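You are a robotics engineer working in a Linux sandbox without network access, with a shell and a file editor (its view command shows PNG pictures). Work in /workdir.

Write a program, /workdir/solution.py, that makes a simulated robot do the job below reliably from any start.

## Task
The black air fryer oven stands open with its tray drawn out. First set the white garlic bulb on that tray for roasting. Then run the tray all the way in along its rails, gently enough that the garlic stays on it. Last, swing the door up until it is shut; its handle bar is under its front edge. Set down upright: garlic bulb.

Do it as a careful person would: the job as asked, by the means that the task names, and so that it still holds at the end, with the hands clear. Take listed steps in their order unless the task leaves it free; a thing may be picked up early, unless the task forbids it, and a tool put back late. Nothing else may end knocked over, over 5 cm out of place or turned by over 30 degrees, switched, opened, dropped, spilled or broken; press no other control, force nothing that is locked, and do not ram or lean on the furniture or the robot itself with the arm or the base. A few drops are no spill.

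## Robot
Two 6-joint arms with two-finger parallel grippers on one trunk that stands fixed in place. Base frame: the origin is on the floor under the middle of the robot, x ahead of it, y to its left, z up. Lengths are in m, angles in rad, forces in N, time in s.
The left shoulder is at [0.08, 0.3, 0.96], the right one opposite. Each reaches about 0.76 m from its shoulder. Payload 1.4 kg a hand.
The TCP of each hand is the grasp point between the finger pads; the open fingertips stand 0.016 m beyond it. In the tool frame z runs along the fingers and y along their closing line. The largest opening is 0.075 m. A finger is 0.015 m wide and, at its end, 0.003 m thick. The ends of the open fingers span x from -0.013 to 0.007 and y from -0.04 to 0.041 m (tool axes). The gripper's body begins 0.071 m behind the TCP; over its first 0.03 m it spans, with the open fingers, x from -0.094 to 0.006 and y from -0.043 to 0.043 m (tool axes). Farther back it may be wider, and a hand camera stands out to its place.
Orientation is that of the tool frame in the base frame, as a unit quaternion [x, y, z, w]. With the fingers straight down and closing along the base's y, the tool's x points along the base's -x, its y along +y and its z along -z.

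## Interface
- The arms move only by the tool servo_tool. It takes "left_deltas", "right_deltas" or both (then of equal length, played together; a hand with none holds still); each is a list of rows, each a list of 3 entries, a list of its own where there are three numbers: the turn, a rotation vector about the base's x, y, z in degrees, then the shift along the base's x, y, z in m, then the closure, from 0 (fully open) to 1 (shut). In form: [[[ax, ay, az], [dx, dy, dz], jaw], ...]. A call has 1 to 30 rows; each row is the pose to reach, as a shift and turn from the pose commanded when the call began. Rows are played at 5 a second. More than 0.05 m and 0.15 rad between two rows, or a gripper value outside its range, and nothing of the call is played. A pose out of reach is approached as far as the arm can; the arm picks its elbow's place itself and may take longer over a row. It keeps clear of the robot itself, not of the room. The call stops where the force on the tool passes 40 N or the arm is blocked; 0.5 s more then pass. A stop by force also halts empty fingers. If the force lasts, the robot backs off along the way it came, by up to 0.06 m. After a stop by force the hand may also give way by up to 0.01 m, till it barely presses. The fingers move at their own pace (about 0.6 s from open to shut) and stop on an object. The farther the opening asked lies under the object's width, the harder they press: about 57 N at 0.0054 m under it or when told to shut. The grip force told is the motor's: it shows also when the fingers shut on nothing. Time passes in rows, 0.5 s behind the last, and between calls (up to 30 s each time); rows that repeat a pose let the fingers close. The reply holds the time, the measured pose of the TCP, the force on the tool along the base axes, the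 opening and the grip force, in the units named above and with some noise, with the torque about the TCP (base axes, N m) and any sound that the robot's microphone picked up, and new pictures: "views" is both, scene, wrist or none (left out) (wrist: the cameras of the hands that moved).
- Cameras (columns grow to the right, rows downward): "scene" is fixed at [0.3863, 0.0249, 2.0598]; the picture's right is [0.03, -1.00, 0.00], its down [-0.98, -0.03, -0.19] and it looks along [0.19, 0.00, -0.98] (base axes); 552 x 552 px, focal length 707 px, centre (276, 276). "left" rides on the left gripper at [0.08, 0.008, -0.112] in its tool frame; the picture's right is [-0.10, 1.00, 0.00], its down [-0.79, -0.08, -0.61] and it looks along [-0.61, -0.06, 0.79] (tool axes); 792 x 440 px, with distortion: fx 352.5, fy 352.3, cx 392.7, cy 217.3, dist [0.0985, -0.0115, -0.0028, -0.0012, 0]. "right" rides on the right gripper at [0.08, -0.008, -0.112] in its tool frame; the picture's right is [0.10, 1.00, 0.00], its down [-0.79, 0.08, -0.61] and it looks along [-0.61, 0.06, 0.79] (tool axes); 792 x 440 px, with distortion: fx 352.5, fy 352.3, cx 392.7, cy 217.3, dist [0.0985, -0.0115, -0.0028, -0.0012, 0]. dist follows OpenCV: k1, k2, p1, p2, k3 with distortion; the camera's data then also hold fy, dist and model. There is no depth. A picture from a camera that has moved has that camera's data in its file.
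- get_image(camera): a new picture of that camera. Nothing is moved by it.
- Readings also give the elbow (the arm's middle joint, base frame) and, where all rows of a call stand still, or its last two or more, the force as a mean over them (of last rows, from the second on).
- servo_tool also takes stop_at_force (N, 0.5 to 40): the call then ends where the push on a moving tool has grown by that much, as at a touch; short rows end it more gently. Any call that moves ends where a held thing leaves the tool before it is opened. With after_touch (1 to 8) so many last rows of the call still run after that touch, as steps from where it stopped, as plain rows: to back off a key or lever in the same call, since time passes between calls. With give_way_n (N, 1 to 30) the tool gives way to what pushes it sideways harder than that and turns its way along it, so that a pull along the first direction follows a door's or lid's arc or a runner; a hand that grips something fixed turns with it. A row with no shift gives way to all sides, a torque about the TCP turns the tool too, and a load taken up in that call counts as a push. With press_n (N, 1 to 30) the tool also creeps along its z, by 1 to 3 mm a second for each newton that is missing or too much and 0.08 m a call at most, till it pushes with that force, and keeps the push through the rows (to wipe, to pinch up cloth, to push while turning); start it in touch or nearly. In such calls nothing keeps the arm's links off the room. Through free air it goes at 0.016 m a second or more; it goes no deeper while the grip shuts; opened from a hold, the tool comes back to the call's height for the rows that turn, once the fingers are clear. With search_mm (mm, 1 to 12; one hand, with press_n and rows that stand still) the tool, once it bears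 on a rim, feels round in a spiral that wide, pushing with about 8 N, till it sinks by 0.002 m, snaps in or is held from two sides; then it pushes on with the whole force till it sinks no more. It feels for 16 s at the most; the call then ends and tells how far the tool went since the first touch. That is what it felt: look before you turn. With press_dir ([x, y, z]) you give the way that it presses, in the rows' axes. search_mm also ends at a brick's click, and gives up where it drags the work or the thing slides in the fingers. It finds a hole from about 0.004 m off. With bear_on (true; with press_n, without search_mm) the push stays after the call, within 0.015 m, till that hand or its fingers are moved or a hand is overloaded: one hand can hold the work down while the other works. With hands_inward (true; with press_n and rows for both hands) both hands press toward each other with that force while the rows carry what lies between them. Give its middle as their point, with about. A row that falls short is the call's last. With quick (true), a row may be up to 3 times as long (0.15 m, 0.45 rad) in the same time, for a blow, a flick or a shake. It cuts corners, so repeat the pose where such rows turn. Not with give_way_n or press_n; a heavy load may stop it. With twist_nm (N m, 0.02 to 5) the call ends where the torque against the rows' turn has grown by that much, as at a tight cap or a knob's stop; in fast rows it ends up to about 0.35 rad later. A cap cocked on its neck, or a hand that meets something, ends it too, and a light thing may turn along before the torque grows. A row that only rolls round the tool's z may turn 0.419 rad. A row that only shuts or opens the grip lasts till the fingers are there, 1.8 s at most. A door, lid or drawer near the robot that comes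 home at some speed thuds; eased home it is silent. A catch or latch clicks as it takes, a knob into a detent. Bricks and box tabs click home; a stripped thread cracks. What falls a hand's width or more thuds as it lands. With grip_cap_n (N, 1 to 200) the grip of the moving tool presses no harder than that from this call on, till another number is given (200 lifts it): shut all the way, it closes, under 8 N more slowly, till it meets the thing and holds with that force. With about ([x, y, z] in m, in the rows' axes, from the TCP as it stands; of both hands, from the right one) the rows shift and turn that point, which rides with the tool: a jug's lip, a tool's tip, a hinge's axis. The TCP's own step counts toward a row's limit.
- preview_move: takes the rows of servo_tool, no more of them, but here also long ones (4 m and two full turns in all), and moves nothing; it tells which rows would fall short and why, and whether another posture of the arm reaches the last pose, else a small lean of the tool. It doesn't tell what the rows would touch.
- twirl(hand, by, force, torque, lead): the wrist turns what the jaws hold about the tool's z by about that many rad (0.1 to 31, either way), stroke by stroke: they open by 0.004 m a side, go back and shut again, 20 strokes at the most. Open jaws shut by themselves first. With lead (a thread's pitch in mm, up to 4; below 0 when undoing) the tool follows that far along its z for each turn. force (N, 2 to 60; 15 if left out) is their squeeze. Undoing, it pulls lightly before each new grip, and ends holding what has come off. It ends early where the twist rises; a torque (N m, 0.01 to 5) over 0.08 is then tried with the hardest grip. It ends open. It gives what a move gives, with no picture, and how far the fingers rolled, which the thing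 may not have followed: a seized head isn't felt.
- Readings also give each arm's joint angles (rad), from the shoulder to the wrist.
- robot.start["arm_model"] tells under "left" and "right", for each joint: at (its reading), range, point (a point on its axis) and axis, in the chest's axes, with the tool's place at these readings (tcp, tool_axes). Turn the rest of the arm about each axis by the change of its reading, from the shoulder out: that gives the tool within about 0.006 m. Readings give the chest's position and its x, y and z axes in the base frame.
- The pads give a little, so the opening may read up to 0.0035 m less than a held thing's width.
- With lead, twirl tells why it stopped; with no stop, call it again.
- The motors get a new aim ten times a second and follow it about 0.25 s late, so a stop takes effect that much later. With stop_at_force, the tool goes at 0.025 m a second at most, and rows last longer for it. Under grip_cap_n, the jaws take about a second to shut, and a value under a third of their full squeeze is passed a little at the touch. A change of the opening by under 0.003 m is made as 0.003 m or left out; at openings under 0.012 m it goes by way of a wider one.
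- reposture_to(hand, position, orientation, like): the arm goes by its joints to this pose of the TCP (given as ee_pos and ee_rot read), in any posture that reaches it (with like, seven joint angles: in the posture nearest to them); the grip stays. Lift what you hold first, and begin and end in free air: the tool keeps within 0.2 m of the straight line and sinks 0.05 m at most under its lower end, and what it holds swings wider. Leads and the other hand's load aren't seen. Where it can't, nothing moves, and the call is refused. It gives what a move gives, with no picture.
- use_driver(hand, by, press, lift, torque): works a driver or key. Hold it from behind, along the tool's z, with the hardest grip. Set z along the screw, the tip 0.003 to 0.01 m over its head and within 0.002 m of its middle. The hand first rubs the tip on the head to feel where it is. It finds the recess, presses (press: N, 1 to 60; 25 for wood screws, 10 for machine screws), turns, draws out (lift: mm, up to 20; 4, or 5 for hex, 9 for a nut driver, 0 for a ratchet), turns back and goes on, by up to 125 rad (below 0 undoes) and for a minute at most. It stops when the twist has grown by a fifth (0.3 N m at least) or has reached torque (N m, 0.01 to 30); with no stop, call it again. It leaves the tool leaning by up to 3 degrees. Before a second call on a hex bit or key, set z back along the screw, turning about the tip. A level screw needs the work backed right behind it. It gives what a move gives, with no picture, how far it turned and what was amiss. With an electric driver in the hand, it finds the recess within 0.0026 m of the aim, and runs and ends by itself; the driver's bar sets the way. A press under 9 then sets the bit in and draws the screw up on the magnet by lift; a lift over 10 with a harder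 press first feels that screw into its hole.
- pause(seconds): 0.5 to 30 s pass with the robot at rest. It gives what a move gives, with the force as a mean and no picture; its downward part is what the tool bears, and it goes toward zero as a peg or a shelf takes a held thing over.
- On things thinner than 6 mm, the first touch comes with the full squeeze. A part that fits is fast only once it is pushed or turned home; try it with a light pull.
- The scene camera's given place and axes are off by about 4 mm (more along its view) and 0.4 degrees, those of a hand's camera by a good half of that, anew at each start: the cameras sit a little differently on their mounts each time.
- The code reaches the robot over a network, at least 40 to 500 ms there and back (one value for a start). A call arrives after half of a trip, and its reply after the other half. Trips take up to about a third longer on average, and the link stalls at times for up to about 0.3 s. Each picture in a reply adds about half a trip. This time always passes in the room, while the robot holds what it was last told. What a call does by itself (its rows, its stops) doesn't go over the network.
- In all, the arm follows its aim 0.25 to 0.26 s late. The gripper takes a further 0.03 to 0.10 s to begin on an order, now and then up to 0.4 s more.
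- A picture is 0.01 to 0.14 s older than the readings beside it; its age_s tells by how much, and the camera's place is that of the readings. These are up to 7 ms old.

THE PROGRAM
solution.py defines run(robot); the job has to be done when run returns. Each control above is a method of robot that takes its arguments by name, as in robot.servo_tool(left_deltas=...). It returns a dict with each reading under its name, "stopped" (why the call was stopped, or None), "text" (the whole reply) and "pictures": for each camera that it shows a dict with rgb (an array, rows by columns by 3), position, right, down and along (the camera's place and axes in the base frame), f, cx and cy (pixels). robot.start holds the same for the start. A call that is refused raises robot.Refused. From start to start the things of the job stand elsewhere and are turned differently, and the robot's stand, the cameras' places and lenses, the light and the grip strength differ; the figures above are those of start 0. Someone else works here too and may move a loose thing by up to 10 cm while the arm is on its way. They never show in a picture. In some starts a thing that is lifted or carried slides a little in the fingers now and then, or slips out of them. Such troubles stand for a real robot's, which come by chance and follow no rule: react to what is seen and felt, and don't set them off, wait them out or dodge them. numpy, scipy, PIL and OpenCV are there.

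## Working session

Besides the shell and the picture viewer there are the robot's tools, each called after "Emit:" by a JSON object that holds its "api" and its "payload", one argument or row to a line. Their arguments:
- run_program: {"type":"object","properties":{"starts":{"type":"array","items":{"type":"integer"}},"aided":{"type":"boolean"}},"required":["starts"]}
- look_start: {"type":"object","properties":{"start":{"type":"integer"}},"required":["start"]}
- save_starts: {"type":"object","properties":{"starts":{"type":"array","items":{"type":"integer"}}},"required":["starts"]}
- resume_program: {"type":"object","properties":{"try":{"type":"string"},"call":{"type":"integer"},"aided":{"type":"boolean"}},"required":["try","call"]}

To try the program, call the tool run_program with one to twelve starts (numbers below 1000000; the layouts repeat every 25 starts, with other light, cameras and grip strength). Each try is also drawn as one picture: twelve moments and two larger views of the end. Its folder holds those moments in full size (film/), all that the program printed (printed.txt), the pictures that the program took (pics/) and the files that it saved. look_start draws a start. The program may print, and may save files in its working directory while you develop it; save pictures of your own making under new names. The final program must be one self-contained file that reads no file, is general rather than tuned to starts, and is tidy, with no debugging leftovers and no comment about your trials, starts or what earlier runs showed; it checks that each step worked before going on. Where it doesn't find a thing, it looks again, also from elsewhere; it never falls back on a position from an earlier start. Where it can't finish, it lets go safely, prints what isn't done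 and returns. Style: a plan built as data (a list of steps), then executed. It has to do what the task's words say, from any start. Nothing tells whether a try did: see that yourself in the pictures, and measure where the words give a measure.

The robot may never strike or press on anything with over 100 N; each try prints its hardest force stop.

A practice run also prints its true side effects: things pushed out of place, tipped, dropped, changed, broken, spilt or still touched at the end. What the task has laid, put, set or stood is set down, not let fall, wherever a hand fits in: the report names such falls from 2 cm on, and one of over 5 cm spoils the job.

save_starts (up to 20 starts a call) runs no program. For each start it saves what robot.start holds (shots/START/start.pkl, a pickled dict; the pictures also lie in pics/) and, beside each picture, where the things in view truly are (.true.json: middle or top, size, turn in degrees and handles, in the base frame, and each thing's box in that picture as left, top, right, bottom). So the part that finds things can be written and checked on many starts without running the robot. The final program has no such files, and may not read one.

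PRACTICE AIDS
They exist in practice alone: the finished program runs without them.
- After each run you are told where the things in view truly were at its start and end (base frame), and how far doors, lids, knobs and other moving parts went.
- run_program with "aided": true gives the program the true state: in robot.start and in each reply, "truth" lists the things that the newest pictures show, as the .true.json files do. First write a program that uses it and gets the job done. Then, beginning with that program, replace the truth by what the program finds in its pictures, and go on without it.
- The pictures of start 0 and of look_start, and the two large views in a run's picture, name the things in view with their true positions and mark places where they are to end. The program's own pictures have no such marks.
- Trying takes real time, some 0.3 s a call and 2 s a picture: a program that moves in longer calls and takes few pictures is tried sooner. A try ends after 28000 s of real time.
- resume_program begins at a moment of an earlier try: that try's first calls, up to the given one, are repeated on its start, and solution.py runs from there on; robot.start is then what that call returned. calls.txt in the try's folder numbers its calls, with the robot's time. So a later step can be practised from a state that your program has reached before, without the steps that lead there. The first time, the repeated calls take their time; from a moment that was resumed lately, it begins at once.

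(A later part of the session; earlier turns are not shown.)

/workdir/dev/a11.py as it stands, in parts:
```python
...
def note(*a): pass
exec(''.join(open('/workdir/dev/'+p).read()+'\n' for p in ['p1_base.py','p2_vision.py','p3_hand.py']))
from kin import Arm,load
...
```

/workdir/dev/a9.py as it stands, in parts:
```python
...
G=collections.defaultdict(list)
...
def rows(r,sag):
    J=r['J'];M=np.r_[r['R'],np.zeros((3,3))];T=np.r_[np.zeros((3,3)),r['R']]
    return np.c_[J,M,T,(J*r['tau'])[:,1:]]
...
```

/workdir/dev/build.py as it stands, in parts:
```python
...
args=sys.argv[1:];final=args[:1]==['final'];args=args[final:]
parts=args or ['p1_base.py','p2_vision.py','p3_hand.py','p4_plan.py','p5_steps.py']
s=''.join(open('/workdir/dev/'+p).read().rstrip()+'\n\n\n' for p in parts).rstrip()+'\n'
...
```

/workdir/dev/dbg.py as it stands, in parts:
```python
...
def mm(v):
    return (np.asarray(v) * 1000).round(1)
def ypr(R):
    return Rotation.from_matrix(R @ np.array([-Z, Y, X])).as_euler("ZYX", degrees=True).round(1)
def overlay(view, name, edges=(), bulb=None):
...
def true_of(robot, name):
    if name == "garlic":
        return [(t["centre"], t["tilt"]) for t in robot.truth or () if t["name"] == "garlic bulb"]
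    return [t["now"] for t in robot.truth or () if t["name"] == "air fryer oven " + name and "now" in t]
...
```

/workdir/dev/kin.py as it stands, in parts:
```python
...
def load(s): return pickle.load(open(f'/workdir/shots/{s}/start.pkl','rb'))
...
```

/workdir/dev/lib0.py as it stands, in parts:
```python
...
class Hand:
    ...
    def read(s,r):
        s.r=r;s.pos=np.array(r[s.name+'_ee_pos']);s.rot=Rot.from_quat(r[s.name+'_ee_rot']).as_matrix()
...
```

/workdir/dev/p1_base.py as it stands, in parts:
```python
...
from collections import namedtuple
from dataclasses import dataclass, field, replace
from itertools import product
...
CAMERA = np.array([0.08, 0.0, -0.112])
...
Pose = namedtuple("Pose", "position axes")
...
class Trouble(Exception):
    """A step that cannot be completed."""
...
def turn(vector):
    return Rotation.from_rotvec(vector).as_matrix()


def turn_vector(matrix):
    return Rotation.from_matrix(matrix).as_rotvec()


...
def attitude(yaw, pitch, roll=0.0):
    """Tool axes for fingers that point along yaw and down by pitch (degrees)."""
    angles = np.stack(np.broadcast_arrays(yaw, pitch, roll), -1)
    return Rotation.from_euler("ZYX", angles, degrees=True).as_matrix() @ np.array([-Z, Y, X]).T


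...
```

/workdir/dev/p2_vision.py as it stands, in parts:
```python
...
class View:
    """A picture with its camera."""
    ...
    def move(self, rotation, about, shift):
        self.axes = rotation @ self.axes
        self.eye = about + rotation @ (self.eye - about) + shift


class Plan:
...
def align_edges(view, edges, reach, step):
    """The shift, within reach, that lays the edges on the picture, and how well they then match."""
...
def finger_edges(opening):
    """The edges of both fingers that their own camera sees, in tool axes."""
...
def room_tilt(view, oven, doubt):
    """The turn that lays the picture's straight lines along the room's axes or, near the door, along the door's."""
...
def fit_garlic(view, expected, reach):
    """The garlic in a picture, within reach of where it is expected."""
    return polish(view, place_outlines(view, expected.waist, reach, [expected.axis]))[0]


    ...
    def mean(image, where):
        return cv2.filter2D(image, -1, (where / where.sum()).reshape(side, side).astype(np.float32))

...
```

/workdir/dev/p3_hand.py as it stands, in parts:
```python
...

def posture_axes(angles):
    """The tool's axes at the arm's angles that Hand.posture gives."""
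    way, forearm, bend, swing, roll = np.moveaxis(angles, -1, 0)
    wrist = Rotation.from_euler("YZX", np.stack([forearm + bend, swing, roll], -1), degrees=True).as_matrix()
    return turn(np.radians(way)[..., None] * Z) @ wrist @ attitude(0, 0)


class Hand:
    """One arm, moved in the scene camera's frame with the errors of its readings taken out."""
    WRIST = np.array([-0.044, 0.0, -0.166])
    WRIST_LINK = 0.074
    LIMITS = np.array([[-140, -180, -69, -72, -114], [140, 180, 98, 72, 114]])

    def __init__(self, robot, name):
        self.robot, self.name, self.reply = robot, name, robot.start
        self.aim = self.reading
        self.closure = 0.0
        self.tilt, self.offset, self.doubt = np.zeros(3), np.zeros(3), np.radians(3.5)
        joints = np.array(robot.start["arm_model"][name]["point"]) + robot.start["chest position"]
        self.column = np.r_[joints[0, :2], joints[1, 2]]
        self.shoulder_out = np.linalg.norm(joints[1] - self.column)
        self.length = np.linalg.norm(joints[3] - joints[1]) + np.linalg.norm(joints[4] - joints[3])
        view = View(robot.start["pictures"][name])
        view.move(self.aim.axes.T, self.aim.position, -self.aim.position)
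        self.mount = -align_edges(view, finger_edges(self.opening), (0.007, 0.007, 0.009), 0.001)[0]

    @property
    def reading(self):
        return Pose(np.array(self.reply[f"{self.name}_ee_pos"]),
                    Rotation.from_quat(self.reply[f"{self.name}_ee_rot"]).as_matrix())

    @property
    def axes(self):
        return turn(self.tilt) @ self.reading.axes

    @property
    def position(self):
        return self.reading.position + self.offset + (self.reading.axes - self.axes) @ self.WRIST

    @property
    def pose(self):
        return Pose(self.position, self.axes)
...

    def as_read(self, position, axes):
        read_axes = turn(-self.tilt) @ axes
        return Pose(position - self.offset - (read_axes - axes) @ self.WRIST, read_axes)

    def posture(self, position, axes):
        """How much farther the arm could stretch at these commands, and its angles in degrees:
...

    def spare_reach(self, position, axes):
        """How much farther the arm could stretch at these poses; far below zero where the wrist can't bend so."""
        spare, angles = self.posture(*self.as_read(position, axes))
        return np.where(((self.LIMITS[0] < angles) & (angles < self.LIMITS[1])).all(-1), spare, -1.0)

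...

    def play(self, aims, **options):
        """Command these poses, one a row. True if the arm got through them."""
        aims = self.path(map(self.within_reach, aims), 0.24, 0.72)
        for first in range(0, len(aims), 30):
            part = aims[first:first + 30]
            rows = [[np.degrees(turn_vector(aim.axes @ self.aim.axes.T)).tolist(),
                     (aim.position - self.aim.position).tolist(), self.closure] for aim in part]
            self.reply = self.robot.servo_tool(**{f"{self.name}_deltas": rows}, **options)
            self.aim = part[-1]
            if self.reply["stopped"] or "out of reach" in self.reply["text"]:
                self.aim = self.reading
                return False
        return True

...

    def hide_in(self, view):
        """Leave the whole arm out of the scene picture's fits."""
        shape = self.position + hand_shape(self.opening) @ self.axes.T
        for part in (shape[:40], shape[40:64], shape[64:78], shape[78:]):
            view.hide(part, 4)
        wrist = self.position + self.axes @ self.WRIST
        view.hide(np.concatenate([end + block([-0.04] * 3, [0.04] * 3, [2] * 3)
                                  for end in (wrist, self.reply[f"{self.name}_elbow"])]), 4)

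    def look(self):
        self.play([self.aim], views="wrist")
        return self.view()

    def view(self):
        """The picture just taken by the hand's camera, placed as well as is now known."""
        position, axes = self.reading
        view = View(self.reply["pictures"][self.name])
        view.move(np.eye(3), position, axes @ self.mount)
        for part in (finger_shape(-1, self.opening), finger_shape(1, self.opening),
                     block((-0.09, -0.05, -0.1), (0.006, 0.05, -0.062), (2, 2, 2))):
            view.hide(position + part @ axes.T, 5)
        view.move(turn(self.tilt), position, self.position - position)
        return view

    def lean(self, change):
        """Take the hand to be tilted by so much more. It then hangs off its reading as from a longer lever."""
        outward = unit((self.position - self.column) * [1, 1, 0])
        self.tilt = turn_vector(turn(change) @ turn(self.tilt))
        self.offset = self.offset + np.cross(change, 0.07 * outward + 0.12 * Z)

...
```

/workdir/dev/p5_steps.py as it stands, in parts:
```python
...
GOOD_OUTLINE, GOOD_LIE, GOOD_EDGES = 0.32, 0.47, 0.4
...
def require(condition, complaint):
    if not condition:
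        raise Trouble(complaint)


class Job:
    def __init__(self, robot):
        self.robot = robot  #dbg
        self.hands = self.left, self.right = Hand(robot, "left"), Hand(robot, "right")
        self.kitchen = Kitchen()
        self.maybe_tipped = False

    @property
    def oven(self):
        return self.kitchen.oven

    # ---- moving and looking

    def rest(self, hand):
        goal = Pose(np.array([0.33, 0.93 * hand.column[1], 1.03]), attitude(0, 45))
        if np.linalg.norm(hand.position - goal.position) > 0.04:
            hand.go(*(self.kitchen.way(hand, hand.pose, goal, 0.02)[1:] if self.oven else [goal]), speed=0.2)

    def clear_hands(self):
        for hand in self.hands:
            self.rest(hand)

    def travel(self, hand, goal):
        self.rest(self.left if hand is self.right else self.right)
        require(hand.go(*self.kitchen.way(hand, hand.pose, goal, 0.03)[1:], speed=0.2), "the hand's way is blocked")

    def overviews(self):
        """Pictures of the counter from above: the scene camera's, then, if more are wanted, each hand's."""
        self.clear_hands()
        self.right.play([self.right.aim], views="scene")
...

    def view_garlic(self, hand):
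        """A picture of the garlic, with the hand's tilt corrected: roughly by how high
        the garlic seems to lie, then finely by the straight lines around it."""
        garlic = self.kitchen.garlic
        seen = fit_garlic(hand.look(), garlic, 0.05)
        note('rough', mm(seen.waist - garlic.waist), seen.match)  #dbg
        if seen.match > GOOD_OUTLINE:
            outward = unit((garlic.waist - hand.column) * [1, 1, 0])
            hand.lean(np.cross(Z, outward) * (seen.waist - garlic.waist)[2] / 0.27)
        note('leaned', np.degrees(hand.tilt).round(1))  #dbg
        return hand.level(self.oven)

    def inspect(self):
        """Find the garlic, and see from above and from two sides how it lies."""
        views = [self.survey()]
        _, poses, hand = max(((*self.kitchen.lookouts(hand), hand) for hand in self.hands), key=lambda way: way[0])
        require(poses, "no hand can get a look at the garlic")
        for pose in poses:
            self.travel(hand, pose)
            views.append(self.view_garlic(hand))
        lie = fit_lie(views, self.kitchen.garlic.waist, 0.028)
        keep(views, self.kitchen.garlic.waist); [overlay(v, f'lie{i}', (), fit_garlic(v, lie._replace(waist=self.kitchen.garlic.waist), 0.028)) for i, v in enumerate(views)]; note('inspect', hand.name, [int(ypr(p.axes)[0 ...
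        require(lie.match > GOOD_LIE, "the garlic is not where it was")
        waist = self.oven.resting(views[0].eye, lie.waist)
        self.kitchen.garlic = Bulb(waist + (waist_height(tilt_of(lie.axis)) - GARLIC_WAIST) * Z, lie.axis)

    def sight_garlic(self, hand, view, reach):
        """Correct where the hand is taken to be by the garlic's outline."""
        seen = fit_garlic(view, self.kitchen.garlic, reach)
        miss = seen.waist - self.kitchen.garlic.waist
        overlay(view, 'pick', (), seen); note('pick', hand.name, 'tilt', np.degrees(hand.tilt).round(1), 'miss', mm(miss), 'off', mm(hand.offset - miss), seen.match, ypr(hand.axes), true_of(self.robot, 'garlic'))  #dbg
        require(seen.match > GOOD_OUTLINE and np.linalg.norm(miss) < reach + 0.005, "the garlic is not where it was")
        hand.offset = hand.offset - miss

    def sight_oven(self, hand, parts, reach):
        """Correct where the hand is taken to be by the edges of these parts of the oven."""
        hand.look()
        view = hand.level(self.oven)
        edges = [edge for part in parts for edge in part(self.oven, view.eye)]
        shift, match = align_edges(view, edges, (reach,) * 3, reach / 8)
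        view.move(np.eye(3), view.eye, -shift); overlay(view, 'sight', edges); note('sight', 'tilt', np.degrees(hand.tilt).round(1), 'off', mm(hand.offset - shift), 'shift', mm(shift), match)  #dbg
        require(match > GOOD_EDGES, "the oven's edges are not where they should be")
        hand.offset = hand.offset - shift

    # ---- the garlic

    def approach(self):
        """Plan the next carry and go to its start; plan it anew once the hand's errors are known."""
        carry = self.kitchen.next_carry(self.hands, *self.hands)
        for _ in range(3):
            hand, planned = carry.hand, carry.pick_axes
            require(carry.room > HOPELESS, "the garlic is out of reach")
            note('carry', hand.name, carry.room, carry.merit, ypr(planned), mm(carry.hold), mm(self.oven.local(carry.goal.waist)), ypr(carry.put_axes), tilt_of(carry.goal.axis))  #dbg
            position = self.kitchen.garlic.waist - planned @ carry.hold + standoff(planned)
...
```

```bash
cd /workdir/dev; cat > a12.py <<'E'
exec(open('a9.py').read().split("if __name__")[0])
fits=pickle.load(open('fits.pkl','rb'));n=0;E=[]
for k,x in fits.items():
    for r in G[k]:
        e=np.degrees(r['w']-(rows(r,0)[:,:9]@x)[:3]);n+=1;E.append(e)
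        if np.linalg.norm(e)>1.6: print(r['run'],r['hand'],r['i'],'err',e,'w',np.degrees(r['w']),'pitch %.0f'%np.degrees(np.arcsin(-r['R'][2,2])),'z %.2f'%r['tcp'][2],round(r['m'],2))
print(n,np.percentile(np.abs(E),[50,75,90,97],axis=0).round(2).tolist())
E
python3 a12.py
```

```text
021_start13 right 25 err [-0.2  5.1  0.5] w [0.7 7.  5. ] pitch 73 z 1.04 0.65
021_start19 right 72 err [-0.2 -0.1 -2. ] w [ 0.6  3.5 -1.1] pitch 39 z 0.97 0.58
021_start19 right 86 err [-0.4  0.3  2. ] w [0.4 3.9 2.8] pitch 39 z 0.97 0.5
021_start19 right 100 err [ 0.   0.1 -2.3] w [ 0.8  3.7 -1.5] pitch 39 z 0.97 0.58
021_start19 right 114 err [-0.6  0.1  1.9] w [0.2 3.7 2.7] pitch 39 z 0.97 0.58
021_start19 right 140 err [-0.5 -0.8  2.2] w [-1.  2.  3.] pitch 32 z 0.99 0.53
021_start19 right 142 err [-0.6  0.2  1.8] w [0.2 3.8 2.6] pitch 39 z 0.97 0.56
021_start19 right 170 err [-0.6  0.3  2.9] w [0.2 3.9 3.7] pitch 39 z 0.97 0.57
021_start19 right 184 err [-0.2 -0.  -1.9] w [ 0.6  3.6 -1.1] pitch 39 z 0.97 0.56
021_start19 right 198 err [-0.6  0.3  2.6] w [0.3 3.9 3.4] pitch 40 z 0.96 0.55
014_start29 left 32 err [0.2 1.3 4. ] w [-0.   3.8  4.9] pitch 23 z 0.95 0.37
014_start30 left 33 err [-0.2 -5.1 -1.1] w [ 0.5 -2.9 -0.9] pitch 31 z 0.95 0.3
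016_start32 right 22 err [-0.2 -5.8 -0.1] w [-2.8 -4.4  2.3] pitch 47 z 1.01 0.64
014_start36 left 84 err [-0.9  4.1  3.2] w [1.2 1.8 2.6] pitch 25 z 0.94 0.21
014_start36 left 96 err [ 0.2  0.2 -8.4] w [ 2.2 -2.3 -9.1] pitch 27 z 0.97 0.51
014_start36 right 11 err [-0.3  0.3 -2.5] w [ 1.8  2.  -4. ] pitch 41 z 0.94 0.54
014_start37 left 112 err [ 0.   0.2 -1.6] w [ 8.1  4.1 -1. ] pitch 34 z 1.00 0.64
016_start37 left 69 err [ 0.7  2.4 -0.1] w [5.7 9.3 0.4] pitch 37 z 1.11 0
016_start37 left 92 err [-0.9  1.2 -0.9] w [2.2 8.  1.7] pitch -7 z 1.20 0
014_start37 right 62 err [-0.2 -2.4 -0.4] w [-1.5 -3.  -0.1] pitch 46 z 1.00 0.66
016_start37 right 7 err [-0.2 -0.  -2.5] w [-1.4 -0.6 -2.5] pitch 43 z 0.97 0.65
014_start38 right 9 err [-0.  -5.7  0. ] w [-3.6  0.1  4.3] pitch 45 z 1.01 0.61
014_start41 left 32 err [-0.6 -5.9 -0.8] w [ 0.6 -7.7 -1.4] pitch 34 z 0.94 0.25
634 [[0.13, 0.13, 0.15], [0.23, 0.25, 0.29], [0.4, 0.38, 0.5], [0.6, 0.74, 1.11]]
```

```bash
cd /workdir/dev; cp p3_hand.py p3_v3.py; cp p5_steps.py p5_v4.py; python3 - <<'E'
s=open('p3_hand.py').read()
old=s[s.index("class Hand:"):s.index("    @property\n    def reading")]
new='''class Hand:
    """One arm, moved in the scene camera's frame with the errors of its readings taken out.

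    The errors are those of the six joints, and a further turn and shift of the tool.
    A Kalman filter learns them from what the hand's camera sees.
    """
    WRIST = np.array([-0.044, 0.0, -0.166])
    WRIST_LINK = 0.074
    LIMITS = np.array([[-140, -180, -69, -72, -114], [140, 180, 98, 72, 114]])
    DOUBTS = np.r_[np.radians([1.5, 4, 4.5, 5, 2.5, 3, 0.3, 0.3, 0.3]), 0.01, 0.01, 0.003]
    TURN_DRIFT = np.radians(np.repeat([0, 0.4, 0], [6, 3, 3]))
    SHIFT_DRIFT = np.repeat([0, 0.003], [9, 3])

    def __init__(self, robot, name):
        self.robot, self.name, self.reply = robot, name, robot.start
        self.aim = self.home = self.reading
        self.closure = 0.0
        joints = np.array(robot.start["arm_model"][name]["point"]) + robot.start["chest position"]
        self.column = np.r_[joints[0, :2], joints[1, 2]]
        self.shoulder_out = np.linalg.norm(joints[1] - self.column)
        self.length = np.linalg.norm(joints[3] - joints[1]) + np.linalg.norm(joints[4] - joints[3])
        view = View(robot.start["pictures"][name])
        view.move(self.aim.axes.T, self.aim.position, -self.aim.position)
        self.mount = -align_edges(view, finger_edges(self.opening), (0.007, 0.007, 0.009), 0.001)[0]
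        self.forget()

'''
s=s.replace(old,new)
old=s[s.index("    @property\n    def axes"):s.index("    @property\n    def lag")]
new='''    @property
    def pose(self):
        position, axes = self.reading
        twist = self.errors @ self.levers(position, axes, position)
        return Pose(position + twist[3:], turn(twist[:3]) @ axes)

    @property
    def position(self):
        return self.pose.position

    @property
    def axes(self):
        return self.pose.axes

'''
s=s.replace(old,new)
old=s[s.index("    def as_read"):s.index("    def posture")]
new='''    # ---- the arm's geometry

    def as_read(self, position, axes):
        read = Pose(position, axes)
        for _ in range(2):
            twist = self.errors @ self.levers(*read, read.position)
            read = Pose(position - twist[..., 3:], turn(-twist[..., :3]) @ axes)
        return read

'''
s=s.replace(old,new)
s=s.replace('''    def spare_reach(self''','''    def levers(self, position, axes, point):
        """For each error, how it turns the tool at these commands and shifts a point that rides with it."""
        way, forearm, bend, _, _ = np.moveaxis(self.posture(position, axes)[1], -1, 0)
        link, wrist = attitude(way, forearm + bend), position + axes @ self.WRIST
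        side, bend_at = link[..., 1], wrist - self.WRIST_LINK * link[..., 2]
        elbow = bend_at - self.length / 2 * attitude(way, forearm)[..., 2]
        hinges = [(Z, self.column), (side, self.column), (side, elbow), (side, bend_at),
                  (link[..., 0], wrist), (axes[..., 2], wrist), (X, position), (Y, position), (Z, position)]
        levers = np.zeros((*np.shape(way), 12, 6))
        levers[..., 9:, 3:] = np.eye(3)
        for index, (axis, place) in enumerate(hinges):
            levers[..., index, :3], levers[..., index, 3:] = axis, np.cross(axis, point - place)
        return levers

    def spare_reach(self''')
s=s.replace('''    def play(self, aims''','''    # ---- moving

    def play(self, aims''')
s=s.replace('''    def hide_in(self, view):''','''    # ---- seeing

    def hide_in(self, view):''')
s=s.replace("        view.move(turn(self.tilt), position, self.position - position)","        view.move(self.axes @ axes.T, position, self.position - position)")
old=s[s.index("    def lean(self"):]
new='''    def correct(self, levers, miss, noise, drift=0.0):
        """One step of the filter: what these levers make of the errors is off by miss."""
        doubts = self.doubts + np.eye(12) * drift ** 2
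        gain = doubts @ levers @ np.linalg.inv(levers.T @ doubts @ levers + noise)
        self.errors, self.doubts = self.errors + gain @ miss, doubts - gain @ levers.T @ doubts

    def forget(self):
        """Go back to what is known before any look: the fingertips are near their readings, but not their turn."""
        self.errors, self.doubts = np.zeros(12), np.diag(self.DOUBTS ** 2)
        levers = self.levers(*self.home, self.home.position)[:, 3:] * (self.SHIFT_DRIFT == 0)[:, None]
        self.correct(levers, np.zeros(3), 0.004 ** 2 * np.eye(3))

    def place(self, seen, expected, depth_doubt):
        """Take in that what the camera seems to see at one place is at another."""
        position, axes = self.reading
        depth = depth_doubt * (seen - position - axes @ CAMERA)
        self.correct(self.levers(position, axes, seen)[:, 3:], expected - seen,
                     0.001 ** 2 * np.eye(3) + np.outer(depth, depth), self.SHIFT_DRIFT)

    def level(self, oven, guess=None):
        """Correct the hand's turn by the straight lines in the picture just taken, which is then given."""
        view, levers = guess or self.view(), self.levers(*self.reading, self.position)[:, :3]
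        doubt = max(np.sqrt(np.diag(levers.T @ self.doubts @ levers).max()), np.radians(2))
        miss = turn_vector(turn(room_tilt(view, oven, doubt)) @ view.axes @ self.view().axes.T)
        note('level', self.name, 'doubt', np.degrees(doubt), 'miss', np.degrees(miss).round(1))  #dbg
        self.correct(levers, miss, np.radians(0.3) ** 2 * np.eye(3), self.TURN_DRIFT)
        return self.view()
'''
s=s.replace(old,new)
open('p3_hand.py','w').write(s)

s=open('p5_steps.py').read()
old=s[s.index("    def view_garlic"):s.index("    def inspect")]
new='''    def view_garlic(self, hand):
        """A picture of the garlic, with the hand's turn corrected: roughly by where
        the garlic shows in it, then finely by the straight lines around it."""
        seen, guess = fit_garlic(hand.look(), self.kitchen.garlic, 0.05), copy(hand)
        note('rough', mm(seen.waist - self.kitchen.garlic.waist), seen.match)  #dbg
        if seen.match > GOOD_OUTLINE:
            guess.place(seen.waist, self.kitchen.garlic.waist, 0.1)
        return hand.level(self.oven, guess.view())

'''
s=s.replace(old,new)
s=s.replace('''        require(lie.match > GOOD_LIE, "the garlic is not where it was")''','''        require_sight(hand, lie.match > GOOD_LIE, "the garlic is not where it was")''')
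old=s[s.index("    def sight_garlic"):s.index("    # ---- the garlic\n")]
new='''    def sight_garlic(self, hand, view, reach):
        """Correct where the hand is taken to be by the garlic's outline."""
        garlic = self.kitchen.garlic
        seen = fit_garlic(view, garlic, reach)
        overlay(view, 'pick', (), seen); note('pick', hand.name, 'miss', mm(seen.waist - garlic.waist), seen.match, ypr(hand.axes), true_of(self.robot, 'garlic'))  #dbg
        require_sight(hand, seen.match > GOOD_OUTLINE and np.linalg.norm(seen.waist - garlic.waist) < reach + 0.008,
                      "the garlic is not where it was")
        hand.place(seen.waist, garlic.waist, 0.03)
        note('state', np.degrees(hand.errors[:9]).round(1), mm(hand.errors[9:]))  #dbg

    def sight_oven(self, hand, parts, reach):
        """Correct where the hand is taken to be by the edges of these parts of the oven."""
        hand.look()
        view = hand.level(self.oven)
        edges = [edge for part in parts for edge in part(self.oven, view.eye)]
        shift, match = align_edges(view, edges, (reach,) * 3, reach / 8)
        view.move(np.eye(3), view.eye, -shift); overlay(view, 'sight', edges); note('sight', 'shift', mm(shift), match)  #dbg
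        require_sight(hand, match > GOOD_EDGES, "the oven's edges are not where they should be")
        middle = np.mean([edge[:2] for edge in edges], (0, 1))
        hand.place(middle + shift, middle, 0.005)
        note('state', np.degrees(hand.errors[:9]).round(1), mm(hand.errors[9:]))  #dbg

'''
s=s.replace(old,new)
s=s.replace('''class Job:''','''def require_sight(hand, condition, complaint):
    """A hand that does not see what it expects may be wrong about itself."""
    if not condition:
        hand.forget()
        raise Trouble(complaint)


class Job:''')
open('p5_steps.py','w').write(s)
s=open('p1_base.py').read()
s=s.replace("from dataclasses import","from copy import copy\nfrom dataclasses import")
open('p1_base.py','w').write(s)
E
grep -n "\.tilt\|\.offset\|\.doubt\b" p[1-5]_{base,vision,hand,plan,steps}.py 2>/dev/null
cat > a13.py <<'E'
# replay the measured errors through the filter; how well is each next look foretold?
import pickle,collections
def note(*a): pass
exec(''.join(open('/workdir/dev/'+p).read()+'\n' for p in ['p1_base.py','p2_vision.py','p3_hand.py']))
np.set_printoptions(precision=1,suppress=True,linewidth=200)
R=pickle.load(open('errs.pkl','rb'));G=collections.defaultdict(list)
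for r in R: G[(r['run'],r['hand'])].append(r)
class Rb: pass
rb=Rb();rb.start=pickle.load(open('/workdir/shots/0/start.pkl','rb'));H={n:Hand(rb,n) for n in('left','right')}
rng=np.random.default_rng(0);out=collections.defaultdict(list)
for (run,n),g in G.items():
    h=H[n];h.forget();off=rng.normal(0,0.008,3)*[1,1,0];last=None;lastp=None
    for r in g:
        h.reply={n+'_ee_pos':r['tcp'],n+'_ee_rot':Rotation.from_matrix(r['R']).as_quat()}
        Rt=turn(r['w'])@r['R'];miss=turn_vector(Rt@h.axes.T)
        far=last is not None and np.linalg.norm(turn_vector(r['R']@last['R'].T))>0.5
        if last is not None: out['rot',far].append(np.degrees([np.linalg.norm(miss),np.linalg.norm(r['w']-last['w'])]))
        h.correct(h.levers(*h.reading,h.position)[:,:3],miss,np.radians(0.3)**2*np.eye(3),h.TURN_DRIFT);last=r
        if r['dp'] is not None and r['m']>0.5:
            rel=(r['eye']-r['tcp'])@r['R'];tip=r['eye']+r['dp']+off-Rt@rel;pt=np.array([0,0,0.08])
            seen=h.position+h.axes@pt;exp=tip+Rt@pt
            old=(tip-r['tcp'])-(r['R']-Rt)@h.WRIST
            if lastp is not None: out['pos',np.linalg.norm(turn_vector(r['R']@lastp[1].T))>0.5].append(1e3*np.array([np.linalg.norm(seen-exp),np.linalg.norm(old-lastp[0])]))
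            h.place(seen,exp,0.03);lastp=old,r['R']
for k,v in sorted(out.items()): print(k,len(v),'new',np.percentile(np.array(v)[:,0],[50,75,90,97]),'old',np.percentile(np.array(v)[:,1],[50,75,90,97]))
h.forget();L=h.levers(np.array([0.6,-0.2,1.0]),attitude(10,40),np.array([0.6,-0.2,1.0]));print(np.degrees(np.sqrt(np.diag(h.doubts))[:9]),np.sqrt(np.diag(L.T@h.doubts@L))*[57,57,57,1e3,1e3,1e3])
E
python3 a13.py
```

```text
('pos', np.False_) 239 new [2.9 4.3 5.9 7.6] old [ 2.8  4.6  7.7 10.8]
('pos', np.True_) 128 new [ 4.8  7.1  8.9 12.4] old [ 7.3  9.6 11.7 16.1]
('rot', np.False_) 349 new [0.4 0.7 1.2 2.7] old [0.6 1.1 2.1 4.1]
('rot', np.True_) 267 new [0.4 0.6 1.4 2.5] old [1.4 2.5 4.  6.7]
[1.2 2.6 2.6 2.8 1.8 2.9 0.3 0.3 0.3] [ 3.1  2.3  2.4 13.7 13.6 23.4]
```

```bash
cd /workdir/dev; ls -la; cat build.py; wc -l p*.py; cat p1_base.py
```

```text
total 956
drwxr-xr-x 2 agent agent   4096 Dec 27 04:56 .
drwxr-xr-x 7 agent agent   4096 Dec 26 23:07 ..
-rw-r--r-- 1 agent agent   2080 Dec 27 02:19 a1.py
-rw-r--r-- 1 agent agent    874 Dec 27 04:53 a10.py
-rw-r--r-- 1 agent agent    679 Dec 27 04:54 a11.py
-rw-r--r-- 1 agent agent    471 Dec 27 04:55 a12.py
-rw-r--r-- 1 agent agent   2010 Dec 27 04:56 a13.py
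-rw-r--r-- 1 agent agent   1826 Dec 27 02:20 a2.py
-rw-r--r-- 1 agent agent   2107 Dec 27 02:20 a3.py
-rw-r--r-- 1 agent agent    848 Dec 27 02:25 a4.py
-rw-r--r-- 1 agent agent   1371 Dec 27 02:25 a5.py
-rw-r--r-- 1 agent agent    871 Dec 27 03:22 a6.py
-rw-r--r-- 1 agent agent   2080 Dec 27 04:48 a7.py
-rw-r--r-- 1 agent agent    548 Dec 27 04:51 a8.py
-rw-r--r-- 1 agent agent   1980 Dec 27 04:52 a9.py
-rw-r--r-- 1 agent agent    506 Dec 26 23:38 build.py
-rw-r--r-- 1 agent agent    384 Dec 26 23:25 c1.py
-rw-r--r-- 1 agent agent   1780 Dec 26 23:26 c2.py
-rw-r--r-- 1 agent agent    361 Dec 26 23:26 c3.py
-rw-r--r-- 1 agent agent    573 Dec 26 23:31 c4.py
-rw-r--r-- 1 agent agent    856 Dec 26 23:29 c5.py
-rw-r--r-- 1 agent agent    461 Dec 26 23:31 c6.py
-rw-r--r-- 1 agent agent   1612 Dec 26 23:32 c7.py
-rw-r--r-- 1 agent agent    652 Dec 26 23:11 crop.py
-rw-r--r-- 1 agent agent   3007 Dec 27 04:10 dbg.py
-rw-r--r-- 1 agent agent    724 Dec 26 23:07 e1.py
-rw-r--r-- 1 agent agent   1266 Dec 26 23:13 e2.py
-rw-r--r-- 1 agent agent   3874 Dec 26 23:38 e3.py
-rw-r--r-- 1 agent agent   4353 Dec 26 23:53 e4.py
-rw-r--r-- 1 agent agent   1120 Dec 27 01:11 e5.py
-rw-r--r-- 1 agent agent    289 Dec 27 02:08 e6.py
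-rw-r--r-- 1 agent agent   1034 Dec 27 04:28 e7.py
-rw-r--r-- 1 agent agent 583600 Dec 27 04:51 errs.pkl
-rw-r--r-- 1 agent agent   3522 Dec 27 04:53 fits.pkl
-rw-r--r-- 1 agent agent   1601 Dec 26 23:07 kin.py
-rw-r--r-- 1 agent agent    492 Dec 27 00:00 lay.py
-rw-r--r-- 1 agent agent    471 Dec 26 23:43 lg.py
-rw-r--r-- 1 agent agent    880 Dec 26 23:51 lg2.py
-rw-r--r-- 1 agent agent    820 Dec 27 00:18 lg3.py
-rw-r--r-- 1 agent agent   1747 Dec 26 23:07 lib0.py
-rw-r--r-- 1 agent agent    626 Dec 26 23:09 mont.py
-rw-r--r-- 1 agent agent   5503 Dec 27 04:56 p1_base.py
-rw-r--r-- 1 agent agent  16140 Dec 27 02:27 p2_vision.py
-rw-r--r-- 1 agent agent  12210 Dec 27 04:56 p3_hand.py
-rw-r--r-- 1 agent agent   9528 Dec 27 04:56 p3_v3.py
-rw-r--r-- 1 agent agent  11075 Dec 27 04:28 p4_plan.py
-rw-r--r-- 1 agent agent  10070 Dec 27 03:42 p4_v3.py
-rw-r--r-- 1 agent agent  13470 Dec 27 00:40 p5_old.py
-rw-r--r-- 1 agent agent  19300 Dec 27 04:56 p5_steps.py
-rw-r--r-- 1 agent agent  15821 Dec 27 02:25 p5_v2.py
-rw-r--r-- 1 agent agent  18601 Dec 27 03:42 p5_v3.py
-rw-r--r-- 1 agent agent  19042 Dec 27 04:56 p5_v4.py
-rw-r--r-- 1 agent agent    716 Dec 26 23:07 t1.py
-rw-r--r-- 1 agent agent    563 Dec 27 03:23 t10.py
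-rw-r--r-- 1 agent agent    943 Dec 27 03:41 t11.py
-rw-r--r-- 1 agent agent    253 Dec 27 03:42 t12.py
-rw-r--r-- 1 agent agent   1321 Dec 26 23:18 t2.py
-rw-r--r-- 1 agent agent   2271 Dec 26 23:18 t3.py
-rw-r--r-- 1 agent agent    740 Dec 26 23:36 t4.py
-rw-r--r-- 1 agent agent   1400 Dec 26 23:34 t5.py
-rw-r--r-- 1 agent agent   1712 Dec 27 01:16 t6.py
-rw-r--r-- 1 agent agent    535 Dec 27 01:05 t7.py
-rw-r--r-- 1 agent agent    360 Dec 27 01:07 t8.py
-rw-r--r-- 1 agent agent    586 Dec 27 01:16 t9.py
-rw-r--r-- 1 agent agent   1755 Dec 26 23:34 tv.py
-rw-r--r-- 1 agent agent   2009 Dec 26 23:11 vis0.py
import sys,re
# build.py [final] parts...
args=sys.argv[1:];final=args[:1]==['final'];args=args[final:]
parts=args or ['p1_base.py','p2_vision.py','p3_hand.py','p4_plan.py','p5_steps.py']
s=''.join(open('/workdir/dev/'+p).read().rstrip()+'\n\n\n' for p in parts).rstrip()+'\n'
if final: s=''.join(l for l in s.splitlines(True) if not l.rstrip().endswith('#dbg'))
else: s+=open('/workdir/dev/dbg.py').read()
open('/workdir/solution.py','w').write(s);compile(s,'s','exec');print(len(s.splitlines()),'lines')
   155 p1_base.py
   331 p2_vision.py
   241 p3_hand.py
   193 p3_v3.py
   187 p4_plan.py
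   175 p4_v3.py
   273 p5_old.py
   373 p5_steps.py
   322 p5_v2.py
   359 p5_v3.py
   365 p5_v4.py
  2974 total
"""Set the garlic on the air fryer's tray, run the tray in and shut the door.

The scene camera gives the layout. The hands are read several degrees and
millimetres off, so before each fine move a hand's own camera corrects it: its
turn from the kitchen's straight edges, its place from the outline of the oven
or of the garlic.
"""
from collections import namedtuple
from copy import copy
from dataclasses import dataclass, field, replace
from itertools import product

import cv2
import numpy as np
from scipy import ndimage
from scipy.optimize import least_squares, minimize
from scipy.spatial.transform import Rotation

X, Y, Z = np.eye(3)

# Sizes of the things (m). Oven axes: from the counter under the middle of the
# hinge, x into the oven, y to the left, z up.
COUNTER_Z, COUNTER_EDGE, COUNTER_END = 0.914, -0.299, -0.56
HINGE_Z = 0.020
DOOR_OPEN = np.radians(81.8)
DOOR_LENGTH, DOOR_HALF_WIDTH = 0.254, 0.174
DOOR_INNER, DOOR_OUTER = -0.003, 0.008
WINDOW_TOP, WINDOW_HALF_WIDTH = 0.224, 0.144
BAR_ALONG, BAR_OUT, BAR_HALF_LENGTH, BAR_RADIUS = 0.2363, 0.043, 0.0995, 0.0065
TRAY_FRONT, TRAY_DEPTH, TRAY_HALF_WIDTH, TRAY_TRAVEL = -0.148, 0.243, 0.1525, 0.17
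TRAY_BOTTOM, TRAY_FLOOR, TRAY_RIM = 0.076, 0.079, 0.094
OVEN_DEPTH, OVEN_HALF_WIDTH, OVEN_HEIGHT = 0.33, 0.182, 0.39
GARLIC_RINGS = np.array([[0.012, 0.0], [0.025, 0.013], [0.024, 0.028],
                         [0.0065, 0.044], [0.003, 0.057]])
GARLIC_WAIST = 0.021
GARLIC_TILTS = np.arange(60, 125, 16)  # degrees from upright: from lying on its belly to leaning on its stem

FULL_OPENING = 0.075
GRIP_FORCE = 20
CAMERA = np.array([0.08, 0.0, -0.112])

# The edges of a finger that its camera sees, in tool axes, y from the pad's face.
FINGER_LINES = ([[0.0037, 0.0047, 0.018], [0.0037, 0.0076, -0.002], [0.0037, 0.019, -0.032],
                 [0.0037, 0.026, -0.049], [0.0037, 0.025, -0.058]],
                [[-0.0113, 0.0, 0.01], [-0.0382, 0.0, -0.03]])


Pose = namedtuple("Pose", "position axes")
Bulb = namedtuple("Bulb", "waist axis match", defaults=(Z, 0.0))


class Trouble(Exception):
    """A step that cannot be completed."""


def unit(v):
    return v / np.linalg.norm(v, axis=-1, keepdims=True)


def dot(a, b):
    return (a * b).sum(-1)


def turn(vector):
    return Rotation.from_rotvec(vector).as_matrix()


def turn_vector(matrix):
    return Rotation.from_matrix(matrix).as_rotvec()


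def grid(*axes):
    return np.stack(np.meshgrid(*axes, indexing="ij"), -1).reshape(-1, len(axes))


def span(limit, step):
    return step * np.arange(-round(limit / step), round(limit / step) + 1)


def heading(v):
    return np.degrees(np.arctan2(v[1], v[0]))


def attitude(yaw, pitch, roll=0.0):
    """Tool axes for fingers that point along yaw and down by pitch (degrees)."""
    angles = np.stack(np.broadcast_arrays(yaw, pitch, roll), -1)
    return Rotation.from_euler("ZYX", angles, degrees=True).as_matrix() @ np.array([-Z, Y, X]).T


def tipped_axis(way, tilt):
    """The axis of a garlic that is tilted toward this heading (degrees)."""
    return attitude(way, tilt - 90)[..., 2]


def tilt_of(axis):
    return np.degrees(np.arccos(np.clip(axis[..., 2], -1, 1)))


def waist_height(tilt):
    """How high the middle of a garlic's waist lies when it rests tilted so (degrees)."""
    radii, heights = GARLIC_RINGS.T
    return max(radii * np.sin(np.radians(tilt)) - (heights - GARLIC_WAIST) * np.cos(np.radians(tilt)))


def finger_shape(side, opening):
    """Corners of one finger, in tool axes."""
    return np.array([[x, side * (opening / 2 + t), z]
                     for z, back, thickness in ((0.016, 0.005, 0.004), (0.0, 0.018, 0.007), (-0.05, 0.052, 0.026),
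                                                (-0.068, 0.052, 0.025))
                     for x in (0.005, -back) for t in (0.0, thickness)])


@dataclass
class Oven:
    origin: np.ndarray
    yaw: float = 0.0
    door: float = DOOR_OPEN
    tray_in: float = 0.0

    @property
    def axes(self):
        return turn(self.yaw * Z)

    def world(self, points):
        return self.origin + np.asarray(points, float) @ self.axes.T

    def local(self, points):
        return (np.asarray(points, float) - self.origin) @ self.axes

    def on_door(self, along, y, out, angle=None):
        """The point so far up the door from its hinge and out from its plane."""
        angle = self.door if angle is None else angle
        s, c = np.sin(angle), np.cos(angle)
        return self.world(np.transpose([-along * s - out * c, y, HINGE_Z + along * c - out * s]))

    def on_tray(self, back, y, z):
        """The point so far behind the tray's front rim."""
        return self.world([TRAY_FRONT + self.tray_in + back, y, z])

    def floor_at(self, point):
        """The height of what lies under a point: the tray, the open door or the counter."""
        x, y, _ = self.local(point)
        if 0 < x - TRAY_FRONT - self.tray_in < TRAY_DEPTH and abs(y) < TRAY_HALF_WIDTH:
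            return COUNTER_Z + TRAY_FLOOR
        if -DOOR_LENGTH < x < 0 and abs(y) < DOOR_HALF_WIDTH:
            return self.on_door(-x, y, DOOR_INNER)[2]
        return COUNTER_Z

    def resting(self, eye, seen):
        """Where on a line of sight the waist of a garlic rests."""
        points = (eye + (seen - eye) * (COUNTER_Z + GARLIC_WAIST + height - eye[2]) / (seen[2] - eye[2])
                  for height in np.linspace(TRAY_FLOOR, 0, 80))
        return next(point for point in points if point[2] - GARLIC_WAIST < self.floor_at(point) + 1e-4)
```

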